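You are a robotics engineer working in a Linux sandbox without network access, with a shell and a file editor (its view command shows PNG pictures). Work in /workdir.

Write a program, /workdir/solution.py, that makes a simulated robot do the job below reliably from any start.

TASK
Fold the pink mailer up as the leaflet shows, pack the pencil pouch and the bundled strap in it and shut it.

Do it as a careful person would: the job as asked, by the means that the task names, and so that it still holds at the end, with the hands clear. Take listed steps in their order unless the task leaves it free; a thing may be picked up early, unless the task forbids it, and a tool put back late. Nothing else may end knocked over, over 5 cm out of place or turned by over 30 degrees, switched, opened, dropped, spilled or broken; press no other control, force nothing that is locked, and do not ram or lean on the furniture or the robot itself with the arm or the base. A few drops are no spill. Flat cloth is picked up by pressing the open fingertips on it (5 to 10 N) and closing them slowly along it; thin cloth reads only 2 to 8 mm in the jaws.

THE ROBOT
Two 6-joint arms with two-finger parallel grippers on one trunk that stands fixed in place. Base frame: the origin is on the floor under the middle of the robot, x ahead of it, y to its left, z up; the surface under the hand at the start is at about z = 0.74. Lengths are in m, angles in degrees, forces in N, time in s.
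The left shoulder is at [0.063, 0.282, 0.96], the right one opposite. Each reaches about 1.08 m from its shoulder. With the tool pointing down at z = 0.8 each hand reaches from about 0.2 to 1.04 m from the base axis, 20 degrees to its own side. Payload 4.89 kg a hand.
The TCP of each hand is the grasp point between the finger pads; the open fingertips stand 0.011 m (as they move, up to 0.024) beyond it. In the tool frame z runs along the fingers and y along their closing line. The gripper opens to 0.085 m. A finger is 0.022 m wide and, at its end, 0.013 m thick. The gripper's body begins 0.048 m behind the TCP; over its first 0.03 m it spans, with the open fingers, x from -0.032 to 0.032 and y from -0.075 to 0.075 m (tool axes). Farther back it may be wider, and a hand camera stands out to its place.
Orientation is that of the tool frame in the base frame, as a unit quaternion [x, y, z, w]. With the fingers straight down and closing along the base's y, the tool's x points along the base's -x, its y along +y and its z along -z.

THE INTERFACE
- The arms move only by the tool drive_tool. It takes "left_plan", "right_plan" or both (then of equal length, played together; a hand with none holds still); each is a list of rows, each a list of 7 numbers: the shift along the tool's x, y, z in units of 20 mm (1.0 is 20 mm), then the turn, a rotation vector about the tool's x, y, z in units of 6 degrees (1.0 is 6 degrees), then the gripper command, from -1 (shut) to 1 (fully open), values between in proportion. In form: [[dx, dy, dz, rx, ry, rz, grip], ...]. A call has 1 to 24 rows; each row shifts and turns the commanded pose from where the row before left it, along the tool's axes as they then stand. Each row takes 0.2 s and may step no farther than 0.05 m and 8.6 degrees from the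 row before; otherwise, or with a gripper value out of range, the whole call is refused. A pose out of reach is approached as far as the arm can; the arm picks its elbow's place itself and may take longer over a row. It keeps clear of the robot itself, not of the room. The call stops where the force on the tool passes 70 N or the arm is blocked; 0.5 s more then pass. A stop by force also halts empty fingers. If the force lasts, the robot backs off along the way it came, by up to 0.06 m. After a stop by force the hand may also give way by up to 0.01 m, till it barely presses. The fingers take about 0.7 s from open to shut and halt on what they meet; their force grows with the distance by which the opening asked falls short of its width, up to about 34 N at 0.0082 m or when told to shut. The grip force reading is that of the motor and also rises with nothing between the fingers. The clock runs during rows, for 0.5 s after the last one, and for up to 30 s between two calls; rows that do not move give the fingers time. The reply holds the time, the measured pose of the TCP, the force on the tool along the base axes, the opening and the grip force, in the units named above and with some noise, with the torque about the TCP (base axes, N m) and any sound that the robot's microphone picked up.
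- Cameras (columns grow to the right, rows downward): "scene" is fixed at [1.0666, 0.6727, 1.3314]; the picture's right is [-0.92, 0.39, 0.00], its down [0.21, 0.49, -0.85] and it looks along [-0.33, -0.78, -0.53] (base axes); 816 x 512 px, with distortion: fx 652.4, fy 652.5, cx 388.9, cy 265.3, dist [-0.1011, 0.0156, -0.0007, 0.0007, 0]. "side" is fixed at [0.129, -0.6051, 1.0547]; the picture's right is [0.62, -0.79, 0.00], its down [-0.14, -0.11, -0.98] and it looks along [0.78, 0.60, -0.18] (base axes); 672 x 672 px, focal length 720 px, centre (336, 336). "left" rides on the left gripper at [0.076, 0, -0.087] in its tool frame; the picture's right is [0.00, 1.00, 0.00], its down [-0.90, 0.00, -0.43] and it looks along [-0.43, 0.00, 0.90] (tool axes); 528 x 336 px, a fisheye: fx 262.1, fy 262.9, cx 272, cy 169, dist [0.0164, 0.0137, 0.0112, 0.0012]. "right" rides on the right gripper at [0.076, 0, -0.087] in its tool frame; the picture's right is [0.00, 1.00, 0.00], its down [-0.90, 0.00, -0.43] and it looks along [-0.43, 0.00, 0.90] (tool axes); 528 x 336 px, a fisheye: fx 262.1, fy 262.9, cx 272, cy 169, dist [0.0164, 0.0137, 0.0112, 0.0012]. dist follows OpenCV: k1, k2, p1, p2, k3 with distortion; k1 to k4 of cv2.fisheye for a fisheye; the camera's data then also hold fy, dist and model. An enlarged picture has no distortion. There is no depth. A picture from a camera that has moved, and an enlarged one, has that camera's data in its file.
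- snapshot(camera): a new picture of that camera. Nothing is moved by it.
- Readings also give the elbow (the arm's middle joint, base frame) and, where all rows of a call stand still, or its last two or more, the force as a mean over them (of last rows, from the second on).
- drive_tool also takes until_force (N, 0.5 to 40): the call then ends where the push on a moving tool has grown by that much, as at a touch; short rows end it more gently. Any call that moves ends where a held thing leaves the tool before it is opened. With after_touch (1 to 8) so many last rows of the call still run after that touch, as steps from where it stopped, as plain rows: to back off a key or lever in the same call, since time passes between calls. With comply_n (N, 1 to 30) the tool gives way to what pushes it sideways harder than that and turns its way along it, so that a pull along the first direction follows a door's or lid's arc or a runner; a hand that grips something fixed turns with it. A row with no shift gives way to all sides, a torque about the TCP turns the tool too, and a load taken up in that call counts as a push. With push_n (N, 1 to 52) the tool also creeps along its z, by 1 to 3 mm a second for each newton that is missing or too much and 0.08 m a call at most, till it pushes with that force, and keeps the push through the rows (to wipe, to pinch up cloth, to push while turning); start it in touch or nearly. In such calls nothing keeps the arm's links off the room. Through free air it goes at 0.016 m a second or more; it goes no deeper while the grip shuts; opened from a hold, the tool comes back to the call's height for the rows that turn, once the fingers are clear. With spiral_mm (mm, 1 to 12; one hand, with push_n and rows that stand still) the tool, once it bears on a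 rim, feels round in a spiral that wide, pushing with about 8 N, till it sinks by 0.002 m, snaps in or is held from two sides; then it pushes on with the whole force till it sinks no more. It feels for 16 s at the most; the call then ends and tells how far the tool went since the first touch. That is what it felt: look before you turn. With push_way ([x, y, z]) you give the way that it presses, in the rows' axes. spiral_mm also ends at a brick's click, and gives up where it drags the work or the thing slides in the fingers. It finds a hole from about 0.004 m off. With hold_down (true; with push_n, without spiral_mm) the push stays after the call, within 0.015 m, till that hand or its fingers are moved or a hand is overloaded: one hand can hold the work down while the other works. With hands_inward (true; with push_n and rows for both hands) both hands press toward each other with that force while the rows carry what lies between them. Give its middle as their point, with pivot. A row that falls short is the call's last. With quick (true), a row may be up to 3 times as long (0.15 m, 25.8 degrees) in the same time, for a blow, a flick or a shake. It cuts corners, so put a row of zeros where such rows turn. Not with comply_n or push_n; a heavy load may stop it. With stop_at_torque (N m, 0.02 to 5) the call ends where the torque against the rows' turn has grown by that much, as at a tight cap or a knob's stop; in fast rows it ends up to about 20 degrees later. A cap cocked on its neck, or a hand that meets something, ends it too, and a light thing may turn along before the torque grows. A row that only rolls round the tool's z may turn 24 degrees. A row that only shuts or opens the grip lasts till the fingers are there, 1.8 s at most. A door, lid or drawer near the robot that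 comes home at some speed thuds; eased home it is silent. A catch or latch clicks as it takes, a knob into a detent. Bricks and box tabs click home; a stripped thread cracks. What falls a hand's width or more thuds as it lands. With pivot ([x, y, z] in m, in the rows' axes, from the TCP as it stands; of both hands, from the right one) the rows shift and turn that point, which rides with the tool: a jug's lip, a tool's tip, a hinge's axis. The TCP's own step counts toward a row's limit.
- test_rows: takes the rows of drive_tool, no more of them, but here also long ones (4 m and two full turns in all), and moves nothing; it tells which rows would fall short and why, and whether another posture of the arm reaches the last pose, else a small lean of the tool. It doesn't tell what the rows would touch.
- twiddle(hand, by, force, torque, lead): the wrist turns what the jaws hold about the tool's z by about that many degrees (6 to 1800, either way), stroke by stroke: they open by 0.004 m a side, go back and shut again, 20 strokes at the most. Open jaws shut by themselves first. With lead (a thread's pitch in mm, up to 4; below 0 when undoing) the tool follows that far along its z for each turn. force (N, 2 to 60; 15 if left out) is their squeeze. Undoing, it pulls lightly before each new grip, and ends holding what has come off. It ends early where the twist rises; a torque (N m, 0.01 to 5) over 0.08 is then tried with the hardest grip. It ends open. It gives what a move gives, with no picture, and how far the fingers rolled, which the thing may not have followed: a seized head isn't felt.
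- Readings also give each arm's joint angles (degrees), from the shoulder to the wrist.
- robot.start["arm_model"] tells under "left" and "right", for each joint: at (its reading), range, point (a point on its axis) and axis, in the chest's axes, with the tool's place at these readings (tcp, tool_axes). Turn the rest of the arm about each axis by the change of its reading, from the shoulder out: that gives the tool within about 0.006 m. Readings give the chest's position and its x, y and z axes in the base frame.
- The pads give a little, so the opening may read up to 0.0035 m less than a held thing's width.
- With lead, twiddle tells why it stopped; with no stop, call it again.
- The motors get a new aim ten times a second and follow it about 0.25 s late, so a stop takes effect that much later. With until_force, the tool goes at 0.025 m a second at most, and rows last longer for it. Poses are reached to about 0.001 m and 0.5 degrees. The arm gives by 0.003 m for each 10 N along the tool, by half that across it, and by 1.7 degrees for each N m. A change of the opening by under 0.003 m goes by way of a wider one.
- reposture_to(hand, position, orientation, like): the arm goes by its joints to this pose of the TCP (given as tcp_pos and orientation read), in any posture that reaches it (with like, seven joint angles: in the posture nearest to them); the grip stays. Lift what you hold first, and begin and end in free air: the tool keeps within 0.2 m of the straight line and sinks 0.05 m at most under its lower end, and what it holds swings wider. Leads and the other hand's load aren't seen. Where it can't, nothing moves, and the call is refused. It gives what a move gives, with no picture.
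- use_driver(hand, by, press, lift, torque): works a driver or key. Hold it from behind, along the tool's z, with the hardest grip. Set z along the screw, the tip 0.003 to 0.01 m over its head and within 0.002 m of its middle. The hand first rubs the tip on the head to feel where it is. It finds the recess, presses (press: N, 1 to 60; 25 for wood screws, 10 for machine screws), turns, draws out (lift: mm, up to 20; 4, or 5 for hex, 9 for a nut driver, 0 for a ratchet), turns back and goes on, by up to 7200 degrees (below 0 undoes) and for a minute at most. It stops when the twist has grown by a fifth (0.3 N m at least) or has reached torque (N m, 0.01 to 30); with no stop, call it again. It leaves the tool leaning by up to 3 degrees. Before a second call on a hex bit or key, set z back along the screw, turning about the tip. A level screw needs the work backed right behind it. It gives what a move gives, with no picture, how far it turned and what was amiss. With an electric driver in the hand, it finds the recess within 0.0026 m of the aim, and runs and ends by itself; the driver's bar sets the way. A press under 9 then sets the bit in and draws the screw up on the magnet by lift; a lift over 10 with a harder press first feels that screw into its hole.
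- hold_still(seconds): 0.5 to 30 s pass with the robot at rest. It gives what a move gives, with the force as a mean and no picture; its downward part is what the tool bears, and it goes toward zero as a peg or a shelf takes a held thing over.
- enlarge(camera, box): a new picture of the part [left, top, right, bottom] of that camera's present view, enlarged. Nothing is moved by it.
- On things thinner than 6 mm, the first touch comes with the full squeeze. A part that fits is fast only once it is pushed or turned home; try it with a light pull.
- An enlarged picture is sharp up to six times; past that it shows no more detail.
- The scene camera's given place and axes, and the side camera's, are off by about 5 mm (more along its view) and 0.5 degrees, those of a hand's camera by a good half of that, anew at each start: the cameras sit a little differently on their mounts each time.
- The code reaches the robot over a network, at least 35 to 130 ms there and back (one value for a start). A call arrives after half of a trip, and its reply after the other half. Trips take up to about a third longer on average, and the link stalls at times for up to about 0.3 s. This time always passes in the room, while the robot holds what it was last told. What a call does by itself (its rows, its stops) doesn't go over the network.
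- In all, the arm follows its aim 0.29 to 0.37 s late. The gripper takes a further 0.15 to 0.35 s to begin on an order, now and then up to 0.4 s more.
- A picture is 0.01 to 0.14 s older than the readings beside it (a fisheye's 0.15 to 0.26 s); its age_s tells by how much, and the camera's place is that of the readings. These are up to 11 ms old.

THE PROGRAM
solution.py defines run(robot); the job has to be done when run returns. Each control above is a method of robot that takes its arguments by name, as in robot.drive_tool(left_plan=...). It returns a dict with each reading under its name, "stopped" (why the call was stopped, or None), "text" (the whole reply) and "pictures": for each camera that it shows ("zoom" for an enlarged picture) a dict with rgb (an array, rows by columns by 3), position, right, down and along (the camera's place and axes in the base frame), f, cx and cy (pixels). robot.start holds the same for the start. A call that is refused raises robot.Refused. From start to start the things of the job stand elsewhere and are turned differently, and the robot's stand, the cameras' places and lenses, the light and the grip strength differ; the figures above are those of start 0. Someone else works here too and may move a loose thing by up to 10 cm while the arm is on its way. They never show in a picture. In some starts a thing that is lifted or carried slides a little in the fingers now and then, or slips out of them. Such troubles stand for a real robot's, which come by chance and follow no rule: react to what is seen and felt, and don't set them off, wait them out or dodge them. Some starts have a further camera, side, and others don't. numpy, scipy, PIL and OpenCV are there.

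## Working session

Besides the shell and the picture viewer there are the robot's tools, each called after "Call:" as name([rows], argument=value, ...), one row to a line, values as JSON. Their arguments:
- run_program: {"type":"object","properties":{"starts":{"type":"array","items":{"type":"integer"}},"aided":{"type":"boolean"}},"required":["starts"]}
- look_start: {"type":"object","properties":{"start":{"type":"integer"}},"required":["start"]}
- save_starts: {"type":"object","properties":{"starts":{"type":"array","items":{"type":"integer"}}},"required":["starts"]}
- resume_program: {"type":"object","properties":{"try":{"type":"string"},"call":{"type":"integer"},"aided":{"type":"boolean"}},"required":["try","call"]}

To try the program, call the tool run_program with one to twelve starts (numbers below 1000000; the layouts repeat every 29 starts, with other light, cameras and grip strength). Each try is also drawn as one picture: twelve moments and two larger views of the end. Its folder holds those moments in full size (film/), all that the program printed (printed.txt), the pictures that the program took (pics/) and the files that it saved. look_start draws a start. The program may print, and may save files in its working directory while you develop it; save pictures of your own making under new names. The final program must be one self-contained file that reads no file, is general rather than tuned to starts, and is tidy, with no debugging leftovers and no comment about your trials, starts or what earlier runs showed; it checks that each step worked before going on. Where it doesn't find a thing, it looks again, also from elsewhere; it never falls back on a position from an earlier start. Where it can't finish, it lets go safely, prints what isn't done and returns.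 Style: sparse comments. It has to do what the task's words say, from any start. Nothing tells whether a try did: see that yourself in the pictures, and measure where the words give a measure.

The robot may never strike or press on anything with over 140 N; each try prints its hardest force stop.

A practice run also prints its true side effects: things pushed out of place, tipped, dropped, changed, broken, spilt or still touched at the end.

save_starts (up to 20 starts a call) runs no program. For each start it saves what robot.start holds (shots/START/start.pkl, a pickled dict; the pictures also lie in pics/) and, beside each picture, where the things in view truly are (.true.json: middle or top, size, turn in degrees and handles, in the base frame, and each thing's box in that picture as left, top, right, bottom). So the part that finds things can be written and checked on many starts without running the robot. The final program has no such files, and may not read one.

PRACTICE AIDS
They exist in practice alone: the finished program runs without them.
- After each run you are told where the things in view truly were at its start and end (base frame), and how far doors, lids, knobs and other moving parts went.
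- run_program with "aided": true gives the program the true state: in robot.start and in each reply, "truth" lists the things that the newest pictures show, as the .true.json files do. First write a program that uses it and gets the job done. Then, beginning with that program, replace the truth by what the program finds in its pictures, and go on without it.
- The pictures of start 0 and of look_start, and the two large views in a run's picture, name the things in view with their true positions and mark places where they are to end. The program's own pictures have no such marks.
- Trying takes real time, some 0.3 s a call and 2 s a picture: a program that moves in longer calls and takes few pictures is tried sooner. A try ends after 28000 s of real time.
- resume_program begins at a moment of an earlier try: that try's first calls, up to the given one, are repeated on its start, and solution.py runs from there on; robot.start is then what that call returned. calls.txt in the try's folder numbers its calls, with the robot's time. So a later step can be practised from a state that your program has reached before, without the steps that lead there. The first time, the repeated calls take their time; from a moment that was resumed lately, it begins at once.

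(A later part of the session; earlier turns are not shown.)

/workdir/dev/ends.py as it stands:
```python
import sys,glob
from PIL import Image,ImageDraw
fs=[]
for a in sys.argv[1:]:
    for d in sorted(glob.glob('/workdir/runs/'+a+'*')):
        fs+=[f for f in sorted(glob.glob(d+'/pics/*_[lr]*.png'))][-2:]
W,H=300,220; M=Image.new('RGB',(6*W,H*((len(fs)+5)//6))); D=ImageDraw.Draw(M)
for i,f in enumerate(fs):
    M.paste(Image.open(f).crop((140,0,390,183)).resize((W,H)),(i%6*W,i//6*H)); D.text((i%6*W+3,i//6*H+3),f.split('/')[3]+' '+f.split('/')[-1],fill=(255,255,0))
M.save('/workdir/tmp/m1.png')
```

View /workdir/tmp/m1.png

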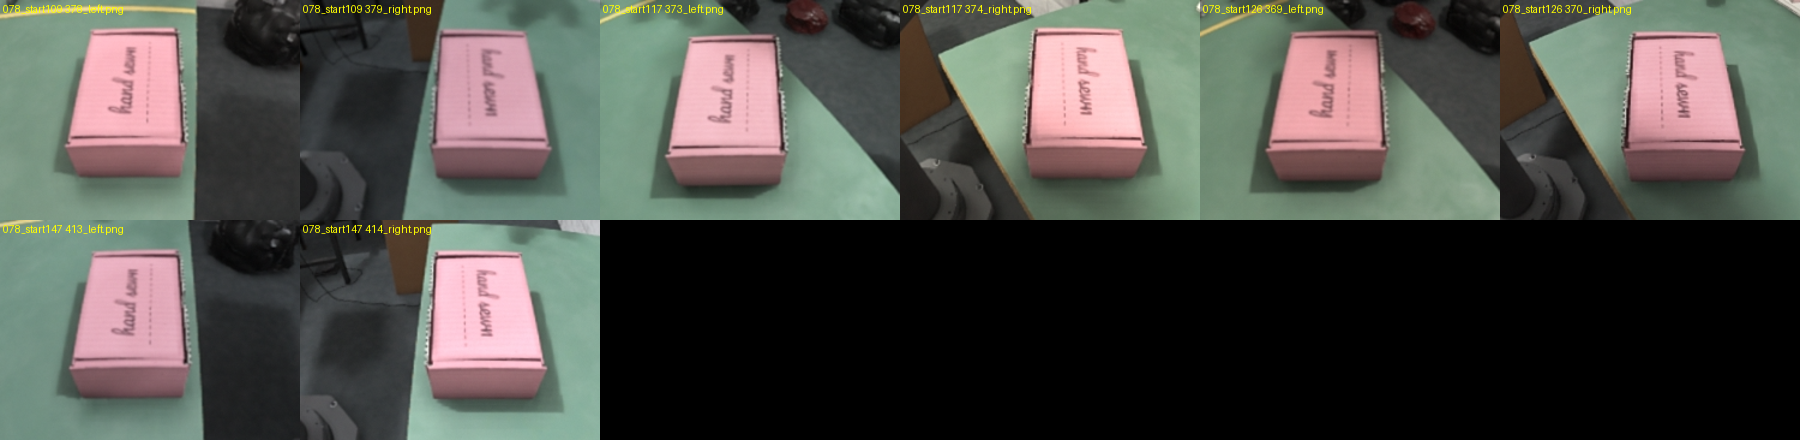

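Call:
run_program(starts=[130,132,137,150,153,164,170,177])

```text
start 130: the program ran to its end; ended at 707 s after 343 calls; force stops 0; side effects: none; picture: runs/079_start130/film.png
truly, at the start (base frame, m): pink mailer middle [0.594, -0.061, 0.741], turned -59.0 degrees; pencil pouch middle [0.602, 0.24, 0.749], turned 114.0 degrees; pink mailer inside top [0.598, -0.059, 0.743], turned -59.0 degrees; bundled strap middle [0.925, -0.064, 0.748], turned 174.0 degrees; pink mailer left inner wall middle [0.499, 0.098, 0.741], turned to 0.0 degrees (shut 90.0, open 0.0); pink mailer left wall top middle [0.516, 0.07, 0.741], turned to 0.0 degrees (shut 90.0, open 0.0); pink mailer left back ear middle [0.608, 0.076, 0.741], turned to 0.0 degrees (shut 90.0, open 0.0); pink mailer left outer wall middle [0.532, 0.042, 0.741], turned to -0.0 degrees (shut 90.0, open 0.0); pink mailer left lid wing middle [0.685, 0.111, 0.741], turned to 0.0 degrees (shut 90.0, open 0.0); pink mailer right front ear middle [0.581, -0.199, 0.741], turned to -0.0 degrees (shut 90.0, open 0.0); pink mailer left front ear middle [0.467, -0.008, 0.741], turned to -0.0 degrees (shut 90.0, open 0.0); pink mailer front wall middle [0.523, -0.104, 0.741], turned to 0.0 degrees (shut 90.0, open 0.0); pink mailer right outer wall middle [0.656, -0.165, 0.741], turned to -0.0 degrees (shut 90.0, open 0.0); pink mailer back wall middle [0.666, -0.018, 0.741], turned to -0.0 degrees (shut 90.0, open 0.0); pink mailer right wall top middle [0.673, -0.193, 0.741], turned to 0.0 degrees (shut 90.0, open 0.0); pink mailer right inner wall middle [0.689, -0.221, 0.741], turned to 0.0 degrees (shut 90.0, open 0.0)
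truly, at the end (base frame, m): pink mailer middle [0.536, -0.044, 0.741], turned -77.0 degrees; pencil pouch middle [0.529, -0.045, 0.752], turned -77.0 degrees; pink mailer inside top [0.54, -0.043, 0.743], turned -77.0 degrees; bundled strap middle [0.53, -0.044, 0.769], turned -77.0 degrees; pink mailer left wall top middle [0.516, 0.041, 0.8], turned to 91.0 degrees (shut 90.0, open 0.0); pink mailer right wall top middle [0.556, -0.13, 0.8], turned to 91.8 degrees (shut 90.0, open 0.0); pink mailer right outer wall middle [0.557, -0.133, 0.771], turned to 89.5 degrees (shut 90.0, open 0.0); pink mailer left outer wall middle [0.515, 0.044, 0.771], turned to 89.5 degrees (shut 90.0, open 0.0); pink mailer left front ear middle [0.484, 0.034, 0.771], turned to 89.4 degrees (shut 90.0, open 0.0); pink mailer right front ear middle [0.524, -0.137, 0.771], turned to 89.4 degrees (shut 90.0, open 0.0); pink mailer left lid wing middle [0.518, 0.034, 0.777], turned to 89.0 degrees (shut 90.0, open 0.0); pink mailer right lid wing middle [0.555, -0.122, 0.777], turned to 89.5 degrees (shut 90.0, open 0.0); pink mailer right inner wall middle [0.555, -0.126, 0.771], turned to 87.5 degrees (shut 90.0, open 0.0); pink mailer left inner wall middle [0.516, 0.038, 0.771], turned to 88.3 degrees (shut 90.0, open 0.0); pink mailer right back ear middle [0.585, -0.123, 0.769], turned to 89.5 degrees (shut 90.0, open 0.0); pink mailer left back ear middle [0.544, 0.048, 0.769], turned to 89.5 degrees (shut 90.0, open 0.0)
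truly, parts that move: pink mailer left inner wall turns from 90 (shut) to 0 (open) degrees: 0 at the start, 0 to 109.3 on the way, 88.3 at the end; pink mailer left wall top turns from 90 (shut) to 0 (open) degrees: 0 at the start, 0 to 93.4 on the way, 91 at the end; pink mailer left back ear turns from 90 (shut) to 0 (open) degrees: 0 at the start, -31.1 to 154.1 on the way, 89.5 at the end; pink mailer left outer wall turns from 90 (shut) to 0 (open) degrees: -0 at the start, -0 to 90.4 on the way, 89.5 at the end; pink mailer left lid wing turns from 90 (shut) to 0 (open) degrees: 0 at the start, -1.4 to 167.9 on the way, 89 at the end; pink mailer right front ear turns from 90 (shut) to 0 (open) degrees: -0 at the start, -1.1 to 155.1 on the way, 89.4 at the end; pink mailer left front ear turns from 90 (shut) to 0 (open) degrees: -0 at the start, -1.1 to 150.4 on the way, 89.4 at the end; pink mailer front wall turns from 90 (shut) to 0 (open) degrees: 0 at the start, 0 to 97.9 on the way, 86 at the end
The mailer is folded, packed and shut.

start 132: the program ran to its end; ended at 652 s after 331 calls; force stops 0; side effects: none; picture: runs/079_start132/film.png
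truly, at the start (base frame, m): pink mailer middle [0.673, -0.091, 0.741], turned -14.0 degrees; pencil pouch middle [0.601, 0.253, 0.749], turned -33.0 degrees; pink mailer inside top [0.674, -0.087, 0.743], turned -14.0 degrees; bundled strap middle [0.945, -0.077, 0.748], turned -135.0 degrees; pink mailer left lid wing middle [0.615, 0.094, 0.741], turned to 0.0 degrees (shut 90.0, open 0.0); pink mailer tuck flap middle [0.732, 0.145, 0.741], turned to -0.0 degrees (shut 90.0, open 0.0); pink mailer left back ear middle [0.585, 0.015, 0.741], turned to 0.0 degrees (shut 90.0, open 0.0); pink mailer lid middle [0.713, 0.069, 0.741], turned to -0.0 degrees (shut 90.0, open 0.0); pink mailer back wall middle [0.693, -0.01, 0.741], turned to -0.0 degrees (shut 90.0, open 0.0); pink mailer front wall middle [0.653, -0.172, 0.741], turned to 0.0 degrees (shut 90.0, open 0.0); leaflet middle [0.877, 0.233, 0.873], turned -50.0 degrees; pink mailer left wall top middle [0.524, -0.054, 0.741], turned to 0.0 degrees (shut 90.0, open 0.0); pink mailer left outer wall middle [0.556, -0.062, 0.741], turned to -0.0 degrees (shut 90.0, open 0.0); pink mailer left inner wall middle [0.493, -0.046, 0.741], turned to 0.0 degrees (shut 90.0, open 0.0); pink mailer right front ear middle [0.761, -0.198, 0.741], turned to -0.0 degrees (shut 90.0, open 0.0); pivot pin middle [0.838, -0.322, 0.763], turned -45.0 degrees
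truly, at the end (base frame, m): pink mailer middle [0.521, -0.041, 0.741], turned -75.0 degrees; pencil pouch middle [0.517, -0.036, 0.752], turned -74.0 degrees; pink mailer inside top [0.525, -0.04, 0.743], turned -75.0 degrees; bundled strap middle [0.517, -0.039, 0.769], turned -74.0 degrees; pink mailer left wall top middle [0.498, 0.043, 0.801], turned to 87.5 degrees (shut 90.0, open 0.0); pink mailer right wall top middle [0.544, -0.126, 0.801], turned to 87.0 degrees (shut 90.0, open 0.0); pink mailer left outer wall middle [0.497, 0.047, 0.771], turned to 89.5 degrees (shut 90.0, open 0.0); pink mailer left front ear middle [0.467, 0.035, 0.771], turned to 89.4 degrees (shut 90.0, open 0.0); pink mailer right outer wall middle [0.545, -0.129, 0.771], turned to 89.5 degrees (shut 90.0, open 0.0); pink mailer left lid wing middle [0.5, 0.036, 0.777], turned to 89.0 degrees (shut 90.0, open 0.0); pink mailer left inner wall middle [0.499, 0.04, 0.772], turned to 91.8 degrees (shut 90.0, open 0.0); pink mailer right front ear middle [0.514, -0.134, 0.771], turned to 89.4 degrees (shut 90.0, open 0.0); pink mailer right lid wing middle [0.543, -0.118, 0.777], turned to 89.0 degrees (shut 90.0, open 0.0); pink mailer right inner wall middle [0.543, -0.122, 0.772], turned to 92.3 degrees (shut 90.0, open 0.0); pink mailer left back ear middle [0.526, 0.051, 0.769], turned to 89.5 degrees (shut 90.0, open 0.0); pink mailer right back ear middle [0.573, -0.118, 0.769], turned to 89.5 degrees (shut 90.0, open 0.0)
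truly, parts that move: pink mailer left lid wing turns from 90 (shut) to 0 (open) degrees: 0 at the start, -0.5 to 172 on the way, 89 at the end; pink mailer tuck flap turns from 90 (shut) to 0 (open) degrees: -0 at the start, -0 to 118.1 on the way, 88.3 at the end; pink mailer left back ear turns from 90 (shut) to 0 (open) degrees: 0 at the start, -26.8 to 149 on the way, 89.5 at the end; pink mailer lid turns from 90 (shut) to 0 (open) degrees: -0 at the start, -4.7 to 94.4 on the way, 91.2 at the end; pink mailer back wall turns from 90 (shut) to 0 (open) degrees: -0 at the start, -0 to 149.7 on the way, 91.3 at the end; pink mailer front wall turns from 90 (shut) to 0 (open) degrees: 0 at the start, 0 to 97.6 on the way, 86.7 at the end; pink mailer left wall top turns from 90 (shut) to 0 (open) degrees: 0 at the start, 0 to 90.7 on the way, 87.5 at the end; pink mailer left outer wall turns from 90 (shut) to 0 (open) degrees: -0 at the start, -0 to 90.3 on the way, 89.5 at the end
The mailer is folded, packed and shut.

start 137: the program ran to its end; ended at 750 s after 354 calls; force stops 0; side effects: none; picture: runs/079_start137/film.png
truly, at the start (base frame, m): pink mailer middle [0.548, -0.04, 0.741], turned -49.0 degrees; pencil pouch middle [0.617, 0.271, 0.749], turned 126.0 degrees; pink mailer inside top [0.551, -0.037, 0.743], turned -49.0 degrees; bundled strap middle [0.845, -0.129, 0.748], turned 178.0 degrees; pivot pin middle [0.838, -0.322, 0.763], turned -45.0 degrees; ball grip middle [0.898, -0.382, 0.758], turned -45.0 degrees; return spring middle [0.887, -0.272, 0.755], turned -45.0 degrees; pink mailer right inner wall middle [0.67, -0.18, 0.741], turned to 0.0 degrees (shut 90.0, open 0.0); press ram middle [0.944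, -0.216, 0.791], turned -45.0 degrees; pink mailer right wall top middle [0.648, -0.156, 0.741], turned to 0.0 degrees (shut 90.0, open 0.0); upper die middle [0.948, -0.332, 0.752], turned -45.0 degrees; pink mailer right front ear middle [0.559, -0.177, 0.741], turned to -0.0 degrees (shut 90.0, open 0.0); pink mailer right outer wall middle [0.627, -0.131, 0.741], turned to -0.0 degrees (shut 90.0, open 0.0); leaflet middle [0.873, 0.255, 0.873], turned -44.0 degrees; pink mailer left lid wing middle [0.608, 0.145, 0.741], turned to 0.0 degrees (shut 90.0, open 0.0); lower die middle [0.985, -0.257, 0.762], turned -45.0 degrees
truly, at the end (base frame, m): pink mailer middle [0.515, -0.026, 0.741], turned -75.0 degrees; pencil pouch middle [0.506, -0.023, 0.752], turned -75.0 degrees; pink mailer inside top [0.519, -0.025, 0.743], turned -75.0 degrees; bundled strap middle [0.507, -0.028, 0.769], turned -76.0 degrees; pink mailer left wall top middle [0.492, 0.059, 0.8], turned to 91.7 degrees (shut 90.0, open 0.0); pink mailer right wall top middle [0.538, -0.111, 0.8], turned to 91.5 degrees (shut 90.0, open 0.0); pink mailer left outer wall middle [0.491, 0.062, 0.771], turned to 89.5 degrees (shut 90.0, open 0.0); pink mailer left front ear middle [0.461, 0.05, 0.771], turned to 89.4 degrees (shut 90.0, open 0.0); pink mailer right front ear middle [0.507, -0.119, 0.771], turned to 89.4 degrees (shut 90.0, open 0.0); pink mailer right outer wall middle [0.539, -0.114, 0.771], turned to 89.5 degrees (shut 90.0, open 0.0); pink mailer left lid wing middle [0.495, 0.052, 0.777], turned to 89.0 degrees (shut 90.0, open 0.0); pink mailer left inner wall middle [0.493, 0.055, 0.771], turned to 87.6 degrees (shut 90.0, open 0.0); pink mailer right lid wing middle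 [0.537, -0.102, 0.777], turned to 89.4 degrees (shut 90.0, open 0.0); pink mailer right inner wall middle [0.537, -0.107, 0.771], turned to 87.8 degrees (shut 90.0, open 0.0); pink mailer left back ear middle [0.521, 0.067, 0.769], turned to 89.5 degrees (shut 90.0, open 0.0); pink mailer right back ear middle [0.567, -0.103, 0.769], turned to 89.5 degrees (shut 90.0, open 0.0)
truly, parts that move: pink mailer right inner wall turns from 90 (shut) to 0 (open) degrees: 0 at the start, 0 to 109.1 on the way, 87.8 at the end; pink mailer right wall top turns from 90 (shut) to 0 (open) degrees: 0 at the start, 0 to 94.7 on the way, 91.5 at the end; pink mailer right front ear turns from 90 (shut) to 0 (open) degrees: -0 at the start, -1.2 to 149.5 on the way, 89.4 at the end; pink mailer right outer wall turns from 90 (shut) to 0 (open) degrees: -0 at the start, -0.2 to 90.4 on the way, 89.5 at the end; pink mailer left lid wing turns from 90 (shut) to 0 (open) degrees: 0 at the start, -0.4 to 163.1 on the way, 89 at the end; pink mailer tuck flap turns from 90 (shut) to 0 (open) degrees: -0 at the start, -0 to 116.8 on the way, 87.7 at the end; pink mailer right back ear turns from 90 (shut) to 0 (open) degrees: 0 at the start, -31.1 to 143.5 on the way, 89.5 at the end; pink mailer lid turns from 90 (shut) to 0 (open) degrees: -0 at the start, -5.5 to 97.2 on the way, 91.7 at the end
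The mailer is folded, packed and shut.

start 150: the program ran to its end; ended at 710 s after 348 calls; force stops 0; side effects: none; picture: runs/079_start150/film.png
truly, at the start (base frame, m): pink mailer middle [0.75, -0.11, 0.741], turned -87.0 degrees; pencil pouch middle [0.907, 0.161, 0.749], turned 5.0 degrees; pink mailer inside top [0.754, -0.109, 0.743], turned -87.0 degrees; bundled strap middle [0.868, -0.297, 0.748], turned 141.0 degrees; pink mailer right front ear middle [0.674, -0.226, 0.741], turned to -0.0 degrees (shut 90.0, open 0.0); pivot pin middle [0.715, -0.42, 0.763], turned -90.0 degrees; pink mailer right inner wall middle [0.761, -0.295, 0.741], turned to 0.0 degrees (shut 90.0, open 0.0); pink mailer right wall top middle [0.759, -0.263, 0.741], turned to 0.0 degrees (shut 90.0, open 0.0); pink mailer right outer wall middle [0.757, -0.23, 0.741], turned to -0.0 degrees (shut 90.0, open 0.0); return spring middle [0.785, -0.42, 0.755], turned -90.0 degrees; ball grip middle [0.715, -0.505, 0.758], turned -90.0 degrees; pink mailer front wall middle [0.667, -0.115, 0.741], turned to 0.0 degrees (shut 90.0, open 0.0); press ram middle [0.865, -0.42, 0.791], turned -90.0 degrees; pink mailer left front ear middle [0.661, -0.004, 0.741], turned to -0.0 degrees (shut 90.0, open 0.0); pink mailer left inner wall middle [0.739, 0.076, 0.741], turned to 0.0 degrees (shut 90.0, open 0.0); pink mailer left wall top middle [0.741, 0.043, 0.741], turned to 0.0 degrees (shut 90.0, open 0.0)
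truly, at the end (base frame, m): pink mailer middle [0.659, -0.035, 0.741], turned -89.0 degrees; pencil pouch middle [0.653, -0.032, 0.752], turned -89.0 degrees; pink mailer inside top [0.663, -0.035, 0.743], turned -89.0 degrees; bundled strap middle [0.653, -0.033, 0.769], turned -89.0 degrees; pink mailer left wall top middle [0.658, 0.053, 0.8], turned to 93.1 degrees (shut 90.0, open 0.0); pink mailer right wall top middle [0.661, -0.123, 0.8], turned to 90.9 degrees (shut 90.0, open 0.0); pink mailer left outer wall middle [0.658, 0.056, 0.771], turned to 89.5 degrees (shut 90.0, open 0.0); pink mailer left front ear middle [0.626, 0.052, 0.771], turned to 89.4 degrees (shut 90.0, open 0.0); pink mailer right outer wall middle [0.661, -0.126, 0.771], turned to 89.5 degrees (shut 90.0, open 0.0); pink mailer right front ear middle [0.629, -0.123, 0.771], turned to 89.4 degrees (shut 90.0, open 0.0); pink mailer left lid wing middle [0.658, 0.045, 0.777], turned to 89.0 degrees (shut 90.0, open 0.0); pink mailer left inner wall middle [0.658, 0.049, 0.771], turned to 86.2 degrees (shut 90.0, open 0.0); pink mailer right lid wing middle [0.662, -0.114, 0.777], turned to 89.8 degrees (shut 90.0, open 0.0); pink mailer right inner wall middle [0.661, -0.119, 0.771], turned to 88.4 degrees (shut 90.0, open 0.0); pink mailer left back ear middle [0.687, 0.053, 0.769], turned to 89.5 degrees (shut 90.0, open 0.0); pink mailer right back ear middle [0.691, -0.122, 0.769], turned to 89.5 degrees (shut 90.0, open 0.0)
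truly, parts that move: pink mailer right front ear turns from 90 (shut) to 0 (open) degrees: -0 at the start, -1.2 to 153.2 on the way, 89.4 at the end; pink mailer right inner wall turns from 90 (shut) to 0 (open) degrees: 0 at the start, 0 to 108.8 on the way, 88.4 at the end; pink mailer right wall top turns from 90 (shut) to 0 (open) degrees: 0 at the start, 0 to 94.1 on the way, 90.9 at the end; pink mailer right outer wall turns from 90 (shut) to 0 (open) degrees: -0 at the start, -0 to 90.4 on the way, 89.5 at the end; pink mailer front wall turns from 90 (shut) to 0 (open) degrees: 0 at the start, 0 to 96.5 on the way, 86.5 at the end; pink mailer left front ear turns from 90 (shut) to 0 (open) degrees: -0 at the start, -1.2 to 151 on the way, 89.4 at the end; pink mailer left inner wall turns from 90 (shut) to 0 (open) degrees: 0 at the start, 0 to 110.3 on the way, 86.2 at the end; pink mailer left wall top turns from 90 (shut) to 0 (open) degrees: 0 at the start, 0 to 95 on the way, 93.1 at the end
Trying again, as a flap catches on a wall.
The mailer is folded, packed and shut.

start 153: the program ran to its end; ended at 724 s after 349 calls; force stops 0; side effects: none; picture: runs/079_start153/film.png
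truly, at the start (base frame, m): pink mailer middle [0.716, -0.015, 0.741], turned -83.0 degrees; pencil pouch middle [0.991, 0.156, 0.749], turned 84.0 degrees; pink mailer inside top [0.72, -0.014, 0.743], turned -83.0 degrees; bundled strap middle [0.885, -0.3, 0.748], turned 175.0 degrees; pink mailer left inner wall middle [0.693, 0.17, 0.741], turned to 0.0 degrees (shut 90.0, open 0.0); pink mailer left front ear middle [0.621, 0.085, 0.741], turned to -0.0 degrees (shut 90.0, open 0.0); pink mailer left wall top middle [0.697, 0.138, 0.741], turned to 0.0 degrees (shut 90.0, open 0.0); pink mailer left outer wall middle [0.701, 0.105, 0.741], turned to -0.0 degrees (shut 90.0, open 0.0); pink mailer left back ear middle [0.784, 0.106, 0.741], turned to 0.0 degrees (shut 90.0, open 0.0); pink mailer front wall middle [0.634, -0.025, 0.741], turned to 0.0 degrees (shut 90.0, open 0.0); pink mailer back wall middle [0.799, -0.004, 0.741], turned to -0.0 degrees (shut 90.0, open 0.0); pink mailer left lid wing middle [0.868, 0.107, 0.741], turned to 0.0 degrees (shut 90.0, open 0.0)
truly, at the end (base frame, m): pink mailer middle [0.668, -0.012, 0.741], turned -88.0 degrees; pencil pouch middle [0.661, -0.005, 0.752], turned 92.0 degrees; pink mailer inside top [0.672, -0.012, 0.743], turned -88.0 degrees; bundled strap middle [0.661, -0.011, 0.769], turned -88.0 degrees; pink mailer left wall top middle [0.665, 0.076, 0.8], turned to 91.1 degrees (shut 90.0, open 0.0); pink mailer right wall top middle [0.67, -0.1, 0.8], turned to 90.9 degrees (shut 90.0, open 0.0); pink mailer left outer wall middle [0.665, 0.079, 0.771], turned to 89.5 degrees (shut 90.0, open 0.0); pink mailer left front ear middle [0.633, 0.075, 0.771], turned to 89.4 degrees (shut 90.0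, open 0.0); pink mailer right outer wall middle [0.671, -0.103, 0.771], turned to 89.5 degrees (shut 90.0, open 0.0); pink mailer right front ear middle [0.638, -0.101, 0.771], turned to 89.4 degrees (shut 90.0, open 0.0); pink mailer left lid wing middle [0.666, 0.068, 0.777], turned to 89.0 degrees (shut 90.0, open 0.0); pink mailer left inner wall middle [0.665, 0.072, 0.771], turned to 88.2 degrees (shut 90.0, open 0.0); pink mailer right lid wing middle [0.671, -0.091, 0.777], turned to 90.7 degrees (shut 90.0, open 0.0); pink mailer right inner wall middle [0.67, -0.096, 0.771], turned to 88.4 degrees (shut 90.0, open 0.0); pink mailer left back ear middle [0.695, 0.076, 0.769], turned to 89.5 degrees (shut 90.0, open 0.0); pink mailer right back ear middle [0.7, -0.099, 0.769], turned to 89.5 degrees (shut 90.0, open 0.0)
truly, parts that move: pink mailer left inner wall turns from 90 (shut) to 0 (open) degrees: 0 at the start, 0 to 109.1 on the way, 88.2 at the end; pink mailer left front ear turns from 90 (shut) to 0 (open) degrees: -0 at the start, -1 to 154.9 on the way, 89.4 at the end; pink mailer left wall top turns from 90 (shut) to 0 (open) degrees: 0 at the start, 0 to 93.8 on the way, 91.1 at the end; pink mailer left outer wall turns from 90 (shut) to 0 (open) degrees: -0 at the start, -0 to 90.4 on the way, 89.5 at the end; pink mailer left back ear turns from 90 (shut) to 0 (open) degrees: 0 at the start, -28.9 to 149.4 on the way, 89.5 at the end; pink mailer front wall turns from 90 (shut) to 0 (open) degrees: 0 at the start, 0 to 96.8 on the way, 86.1 at the end; pink mailer back wall turns from 90 (shut) to 0 (open) degrees: -0 at the start, -0 to 151.8 on the way, 91.3 at the end; pink mailer left lid wing turns from 90 (shut) to 0 (open) degrees: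 0 at the start, -1.1 to 171.3 on the way, 89 at the end
The mailer is folded, packed and shut.

start 164: the program ran to its end; ended at 774 s after 374 calls; force stops 0; side effects: none; picture: runs/079_start164/film.png
truly, at the start (base frame, m): pink mailer middle [0.693, -0.033, 0.741], turned -78.0 degrees; pencil pouch middle [0.911, 0.207, 0.749], turned 95.0 degrees; pink mailer inside top [0.697, -0.032, 0.743], turned -78.0 degrees; bundled strap middle [0.86, -0.244, 0.748], turned -111.0 degrees; pink mailer left inner wall middle [0.653, 0.148, 0.741], turned to 0.0 degrees (shut 90.0, open 0.0); pivot pin middle [0.715, -0.37, 0.763], turned -90.0 degrees; pink mailer right front ear middle [0.636, -0.159, 0.741], turned to -0.0 degrees (shut 90.0, open 0.0); pink mailer left wall top middle [0.66, 0.116, 0.741], turned to 0.0 degrees (shut 90.0, open 0.0); pink mailer right inner wall middle [0.733, -0.215, 0.741], turned to 0.0 degrees (shut 90.0, open 0.0); pink mailer right wall top middle [0.726, -0.183, 0.741], turned to 0.0 degrees (shut 90.0, open 0.0); ball grip middle [0.715, -0.455, 0.758], turned -90.0 degrees; pink mailer left back ear middle [0.749, 0.093, 0.741], turned to 0.0 degrees (shut 90.0, open 0.0); pink mailer right outer wall middle [0.719, -0.151, 0.741], turned to -0.0 degrees (shut 90.0, open 0.0); return spring middle [0.785, -0.37, 0.755], turned -90.0 degrees; pink mailer left outer wall middle [0.667, 0.084, 0.741], turned to -0.0 degrees (shut 90.0, open 0.0); pink mailer left lid wing middle [0.833, 0.101, 0.741], turned to 0.0 degrees (shut 90.0, open 0.0)
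truly, at the end (base frame, m): pink mailer middle [0.671, -0.003, 0.741], turned -92.0 degrees; pencil pouch middle [0.666, -0.004, 0.752], turned 88.0 degrees; pink mailer inside top [0.675, -0.004, 0.743], turned -92.0 degrees; bundled strap middle [0.666, -0.002, 0.769], turned -92.0 degrees; pink mailer right wall top middle [0.668, -0.091, 0.8], turned to 91.0 degrees (shut 90.0, open 0.0); pink mailer left wall top middle [0.675, 0.084, 0.8], turned to 91.1 degrees (shut 90.0, open 0.0); pink mailer right outer wall middle [0.667, -0.094, 0.771], turned to 89.5 degrees (shut 90.0, open 0.0); pink mailer right front ear middle [0.635, -0.09, 0.771], turned to 89.4 degrees (shut 90.0, open 0.0); pink mailer left outer wall middle [0.675, 0.088, 0.771], turned to 89.5 degrees (shut 90.0, open 0.0); pink mailer left front ear middle [0.643, 0.086, 0.771], turned to 89.4 degrees (shut 90.0, open 0.0); pink mailer right lid wing middle [0.669, -0.083, 0.777], turned to 90.4 degrees (shut 90.0, open 0.0); pink mailer right inner wall middle [0.668, -0.087, 0.771], turned to 88.3 degrees (shut 90.0, open 0.0); pink mailer left lid wing middle [0.675, 0.076, 0.777], turned to 89.0 degrees (shut 90.0, open 0.0); pink mailer left inner wall middle [0.675, 0.08, 0.771], turned to 88.2 degrees (shut 90.0, open 0.0); pink mailer right back ear middle [0.697, -0.092, 0.769], turned to 89.5 degrees (shut 90.0, open 0.0); pink mailer left back ear middle [0.705, 0.083, 0.769], turned to 89.5 degrees (shut 90.0, open 0.0)
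truly, parts that move: pink mailer left inner wall turns from 90 (shut) to 0 (open) degrees: 0 at the start, 0 to 109.4 on the way, 88.2 at the end; pink mailer right front ear turns from 90 (shut) to 0 (open) degrees: -0 at the start, -1.2 to 158 on the way, 89.4 at the end; pink mailer left wall top turns from 90 (shut) to 0 (open) degrees: 0 at the start, 0 to 93.8 on the way, 91.1 at the end; pink mailer right inner wall turns from 90 (shut) to 0 (open) degrees: 0 at the start, 0 to 109 on the way, 88.3 at the end; pink mailer right wall top turns from 90 (shut) to 0 (open) degrees: 0 at the start, 0 to 93.9 on the way, 91 at the end; pink mailer left back ear turns from 90 (shut) to 0 (open) degrees: 0 at the start, -29 to 149.7 on the way, 89.5 at the end; pink mailer right outer wall turns from 90 (shut) to 0 (open) degrees: -0 at the start, -0.1 to 90.4 on the way, 89.5 at the end; pink mailer left outer wall turns from 90 (shut) to 0 (open) degrees: -0 at the start, -0 to 90.4 on the way, 89.5 at the end
Trying again, as the right hand does not hold what it should.
The mailer is folded, packed and shut.

start 170: the program ran to its end; ended at 684 s after 325 calls; force stops 0; side effects: none; picture: runs/079_start170/film.png
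truly, at the start (base frame, m): pink mailer middle [0.653, -0.084, 0.741], turned -98.0 degrees; pencil pouch middle [0.899, 0.086, 0.749], turned -178.0 degrees; pink mailer inside top [0.657, -0.084, 0.743], turned -98.0 degrees; bundled strap middle [0.924, -0.305, 0.748], turned 113.0 degrees; pivot pin middle [0.665, -0.47, 0.763], turned -90.0 degrees; ball grip middle [0.665, -0.555, 0.758], turned -90.0 degrees; return spring middle [0.735, -0.47, 0.755], turned -90.0 degrees; pink mailer right inner wall middle [0.628, -0.268, 0.741], turned to 0.0 degrees (shut 90.0, open 0.0); pink mailer left front ear middle [0.586, 0.037, 0.741], turned to -0.0 degrees (shut 90.0, open 0.0); pink mailer left inner wall middle [0.677, 0.1, 0.741], turned to 0.0 degrees (shut 90.0, open 0.0); press ram middle [0.815, -0.47, 0.791], turned -90.0 degrees; pink mailer right wall top middle [0.633, -0.236, 0.741], turned to 0.0 degrees (shut 90.0, open 0.0); pink mailer left wall top middle [0.673, 0.068, 0.741], turned to 0.0 degrees (shut 90.0, open 0.0); upper die middle [0.735, -0.555, 0.752], turned -90.0 degrees; pink mailer left outer wall middle [0.669, 0.036, 0.741], turned to -0.0 degrees (shut 90.0, open 0.0); pink mailer right outer wall middle [0.637, -0.203, 0.741], turned to -0.0 degrees (shut 90.0, open 0.0)
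truly, at the end (base frame, m): pink mailer middle [0.613, -0.095, 0.741], turned -87.0 degrees; pencil pouch middle [0.602, -0.091, 0.752], turned 93.0 degrees; pink mailer inside top [0.617, -0.095, 0.743], turned -87.0 degrees; bundled strap middle [0.604, -0.096, 0.769], turned -87.0 degrees; pink mailer left wall top middle [0.609, -0.007, 0.8], turned to 91.7 degrees (shut 90.0, open 0.0); pink mailer right wall top middle [0.617, -0.183, 0.8], turned to 94.1 degrees (shut 90.0, open 0.0); pink mailer left outer wall middle [0.609, -0.004, 0.771], turned to 89.5 degrees (shut 90.0, open 0.0); pink mailer left front ear middle [0.577, -0.009, 0.771], turned to 89.4 degrees (shut 90.0, open 0.0); pink mailer right outer wall middle [0.617, -0.186, 0.771], turned to 89.6 degrees (shut 90.0, open 0.0); pink mailer right front ear middle [0.585, -0.184, 0.771], turned to 89.4 degrees (shut 90.0, open 0.0); pink mailer left lid wing middle [0.61, -0.016, 0.777], turned to 90.2 degrees (shut 90.0, open 0.0); pink mailer left inner wall middle [0.609, -0.011, 0.771], turned to 87.6 degrees (shut 90.0, open 0.0); pink mailer right lid wing middle [0.617, -0.175, 0.777], turned to 88.7 degrees (shut 90.0, open 0.0); pink mailer right inner wall middle [0.617, -0.179, 0.771], turned to 85.4 degrees (shut 90.0, open 0.0); pink mailer left back ear middle [0.638, -0.006, 0.769], turned to 89.5 degrees (shut 90.0, open 0.0); pink mailer right back ear middle [0.647, -0.181, 0.769], turned to 89.5 degrees (shut 90.0, open 0.0)
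truly, parts that move: pink mailer right inner wall turns from 90 (shut) to 0 (open) degrees: 0 at the start, 0 to 106.3 on the way, 85.4 at the end; pink mailer left front ear turns from 90 (shut) to 0 (open) degrees: -0 at the start, -1.2 to 153.4 on the way, 89.4 at the end; pink mailer left inner wall turns from 90 (shut) to 0 (open) degrees: 0 at the start, 0 to 101.5 on the way, 87.6 at the end; pink mailer right wall top turns from 90 (shut) to 0 (open) degrees: 0 at the start, 0 to 95 on the way, 94.1 at the end; pink mailer left wall top turns from 90 (shut) to 0 (open) degrees: 0 at the start, 0 to 94.3 on the way, 91.7 at the end; pink mailer left outer wall turns from 90 (shut) to 0 (open) degrees: -0 at the start, -0.2 to 90.4 on the way, 89.5 at the end; pink mailer right outer wall turns from 90 (shut) to 0 (open) degrees: -0 at the start, -0 to 90.4 on the way, 89.6 at the end; pink mailer right back ear turns from 90 (shut) to 0 (open) degrees: 0 at the start, -30.5 to 151 on the way, 89.5 at the end
The mailer is folded, packed and shut.

start 177: the program ran to its end; ended at 694 s after 336 calls; force stops 0; side effects: none; picture: runs/079_start177/film.png
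truly, at the start (base frame, m): pink mailer middle [0.749, 0.101, 0.741], turned -94.0 degrees; pencil pouch middle [0.968, 0.3, 0.749], turned -123.0 degrees; pink mailer inside top [0.753, 0.101, 0.743], turned -94.0 degrees; bundled strap middle [0.779, -0.179, 0.748], turned -32.0 degrees; pivot pin middle [0.715, -0.27, 0.763], turned -90.0 degrees; pink mailer right inner wall middle [0.737, -0.084, 0.741], turned to 0.0 degrees (shut 90.0, open 0.0); pink mailer right wall top middle [0.739, -0.052, 0.741], turned to 0.0 degrees (shut 90.0, open 0.0); pink mailer right front ear middle [0.66, -0.005, 0.741], turned to -0.0 degrees (shut 90.0, open 0.0); pink mailer right outer wall middle [0.741, -0.019, 0.741], turned to -0.0 degrees (shut 90.0, open 0.0); return spring middle [0.785, -0.27, 0.755], turned -90.0 degrees; press ram middle [0.865, -0.27, 0.791], turned -90.0 degrees; ball grip middle [0.715, -0.355, 0.758], turned -90.0 degrees; pink mailer right back ear middle [0.824, -0.015, 0.741], turned to 0.0 degrees (shut 90.0, open 0.0); upper die middle [0.785, -0.355, 0.752], turned -90.0 degrees; pink mailer left inner wall middle [0.76, 0.286, 0.741], turned to 0.0 degrees (shut 90.0, open 0.0); pink mailer left front ear middle [0.674, 0.217, 0.741], turned to -0.0 degrees (shut 90.0, open 0.0)
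truly, at the end (base frame, m): pink mailer middle [0.657, 0.104, 0.741], turned -93.0 degrees; pencil pouch middle [0.654, 0.103, 0.752], turned 88.0 degrees; pink mailer inside top [0.661, 0.104, 0.743], turned -93.0 degrees; bundled strap middle [0.653, 0.104, 0.769], turned 88.0 degrees; pink mailer right wall top middle [0.653, 0.016, 0.801], turned to 88.0 degrees (shut 90.0, open 0.0); pink mailer left wall top middle [0.661, 0.192, 0.801], turned to 88.6 degrees (shut 90.0, open 0.0); pink mailer right outer wall middle [0.653, 0.013, 0.771], turned to 89.5 degrees (shut 90.0, open 0.0); pink mailer right front ear middle [0.621, 0.018, 0.771], turned to 89.4 degrees (shut 90.0, open 0.0); pink mailer left front ear middle [0.629, 0.193, 0.771], turned to 89.4 degrees (shut 90.0, open 0.0); pink mailer left outer wall middle [0.661, 0.195, 0.771], turned to 89.5 degrees (shut 90.0, open 0.0); pink mailer right lid wing middle [0.654, 0.024, 0.777], turned to 89.9 degrees (shut 90.0, open 0.0); pink mailer right inner wall middle [0.653, 0.02, 0.772], turned to 91.3 degrees (shut 90.0, open 0.0); pink mailer left lid wing middle [0.661, 0.183, 0.777], turned to 89.6 degrees (shut 90.0, open 0.0); pink mailer left inner wall middle [0.661, 0.188, 0.772], turned to 90.7 degrees (shut 90.0, open 0.0); pink mailer right back ear middle [0.682, 0.015, 0.769], turned to 89.5 degrees (shut 90.0, open 0.0); pink mailer left back ear middle [0.691, 0.19, 0.769], turned to 89.5 degrees (shut 90.0, open 0.0)
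truly, parts that move: pink mailer right inner wall turns from 90 (shut) to 0 (open) degrees: 0 at the start, 0 to 106 on the way, 91.3 at the end; pink mailer right wall top turns from 90 (shut) to 0 (open) degrees: 0 at the start, 0 to 90.7 on the way, 88 at the end; pink mailer right front ear turns from 90 (shut) to 0 (open) degrees: -0 at the start, -1.1 to 147.6 on the way, 89.4 at the end; pink mailer right outer wall turns from 90 (shut) to 0 (open) degrees: -0 at the start, -0.1 to 90.4 on the way, 89.5 at the end; pink mailer right back ear turns from 90 (shut) to 0 (open) degrees: 0 at the start, -32.7 to 145.6 on the way, 89.5 at the end; pink mailer left inner wall turns from 90 (shut) to 0 (open) degrees: 0 at the start, 0 to 105.7 on the way, 90.7 at the end; pink mailer left front ear turns from 90 (shut) to 0 (open) degrees: -0 at the start, -1.1 to 162.6 on the way, 89.4 at the end; pink mailer left outer wall turns from 90 (shut) to 0 (open) degrees: -0 at the start, -0.1 to 90.4 on the way, 89.5 at the end
The mailer is folded, packed and shut.
```

```bash
cd /workdir; python dev/ends.py 079_start; for f in runs/079_*/printed.txt; do echo $f; cat $f; done
```

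```text
runs/079_start130/printed.txt
The mailer is folded, packed and shut.
runs/079_start132/printed.txt
The mailer is folded, packed and shut.
runs/079_start137/printed.txt
The mailer is folded, packed and shut.
runs/079_start150/printed.txt
Trying again, as a flap catches on a wall.
The mailer is folded, packed and shut.
runs/079_start153/printed.txt
The mailer is folded, packed and shut.
runs/079_start164/printed.txt
Trying again, as the right hand does not hold what it should.
The mailer is folded, packed and shut.
runs/079_start170/printed.txt
The mailer is folded, packed and shut.
runs/079_start177/printed.txt
The mailer is folded, packed and shut.
```

View /workdir/tmp/m1.png

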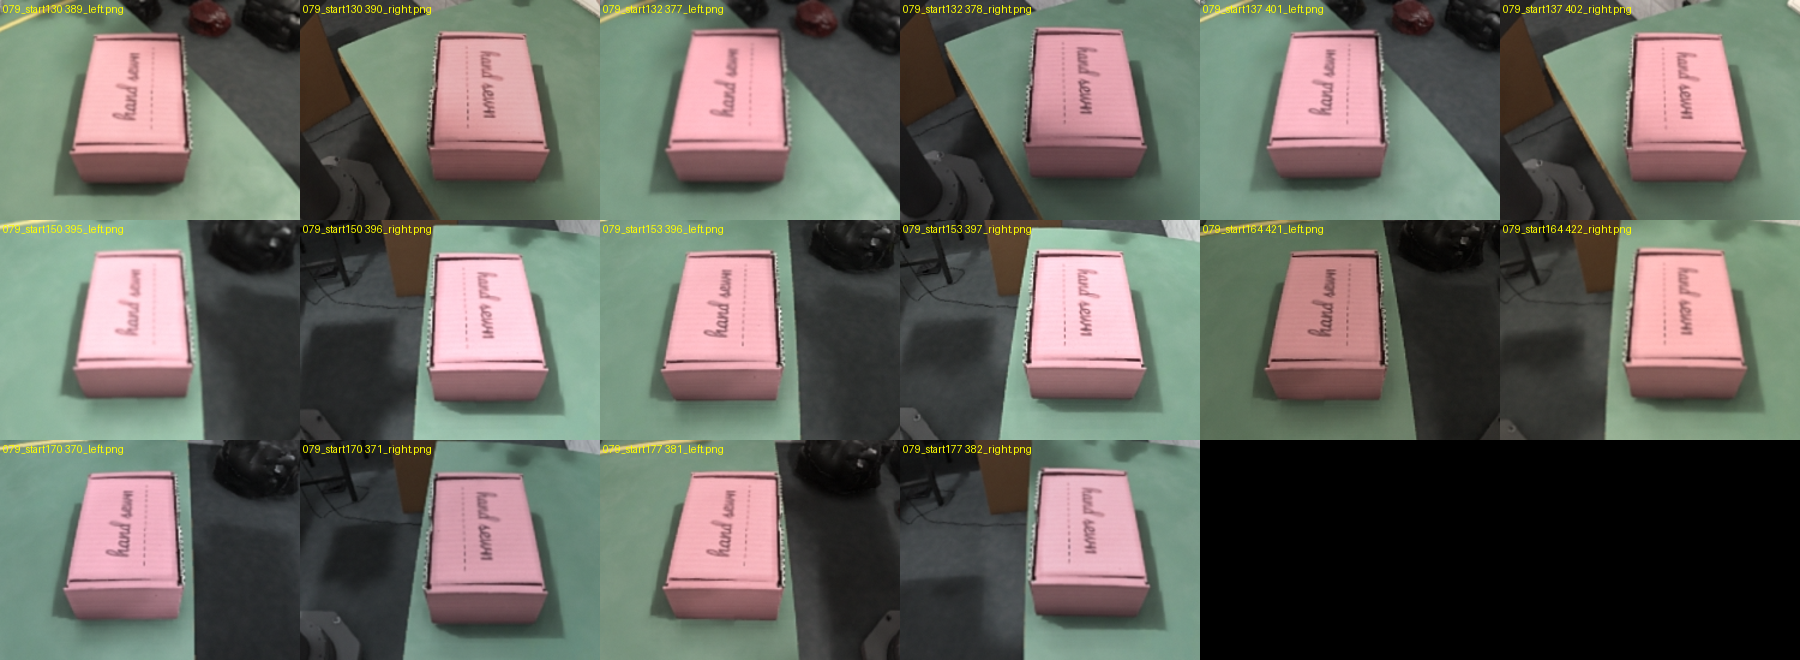

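```bash
cd /workdir; ls runs/079_start164; head -c 900 runs/079_start164/calls.txt; echo; for d in runs/078_* runs/079_*; do echo $d "click:" $(grep -c -i click $d/calls.txt) "thud:" $(grep -c -i thud $d/calls.txt) "left:" $(grep -c -i "left the\|slip" $d/calls.txt); done; grep -n "does not hold\|catches on a wall" solution.py
```

```text
calls.txt
film
film.png
pics
printed.txt
solution.py
1 4.0 s drive_tool
2 5.2 s hold_still
3 5.3 s snapshot
4 5.4 s snapshot
5 12.9 s drive_tool
6 14.0 s hold_still
7 14.2 s snapshot
8 14.3 s snapshot
9 28.2 s drive_tool
10 33.8 s drive_tool
11 35.0 s drive_tool
12 36.6 s drive_tool
13 38.4 s drive_tool
14 39.5 s hold_still
15 39.6 s snapshot
16 42.1 s drive_tool
17 44.1 s drive_tool
18 45.9 s drive_tool
19 48.6 s drive_tool
20 49.9 s hold_still
21 50.1 s snapshot
22 50.2 s snapshot
23 53.1 s drive_tool
24 54.3 s drive_tool
25 56.2 s drive_tool
26 58.0 s drive_tool
27 60.7 s drive_tool
28 61.9 s hold_still
29 62.0 s snapshot
30 62.2 s snapshot
31 64.1 s drive_tool
32 65.3 s drive_tool
33 67.3 s drive_tool
34 69.1 s drive_tool
35 73.0 s drive_tool
36 74.1 s hold_still
37 74.3 s snapshot
38 74.4 s snapshot
39 77.6 s drive_tool
40 81.7 s drive_tool
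41 83.5 s drive_tool
42 84.7 s drive_tool
43 90.3 s drive_tool
44 92.8 s drive_tool
45 93.9 s h
runs/078_start109 click: 0 thud: 0 left: 0
runs/078_start117 click: 0 thud: 0 left: 0
runs/078_start126 click: 0 thud: 0 left: 0
runs/078_start147 click: 0 thud: 0 left: 0
runs/079_start130 click: 0 thud: 0 left: 0
runs/079_start132 click: 0 thud: 0 left: 0
runs/079_start137 click: 0 thud: 0 left: 0
runs/079_start150 click: 0 thud: 0 left: 0
runs/079_start153 click: 0 thud: 0 left: 0
runs/079_start164 click: 0 thud: 0 left: 0
runs/079_start170 click: 0 thud: 0 left: 0
runs/079_start177 click: 0 thud: 0 left: 0
709:            raise Trouble('the %s hand does not hold what it should' % hand)
1376:                raise Trouble('a flap catches on a wall')
```

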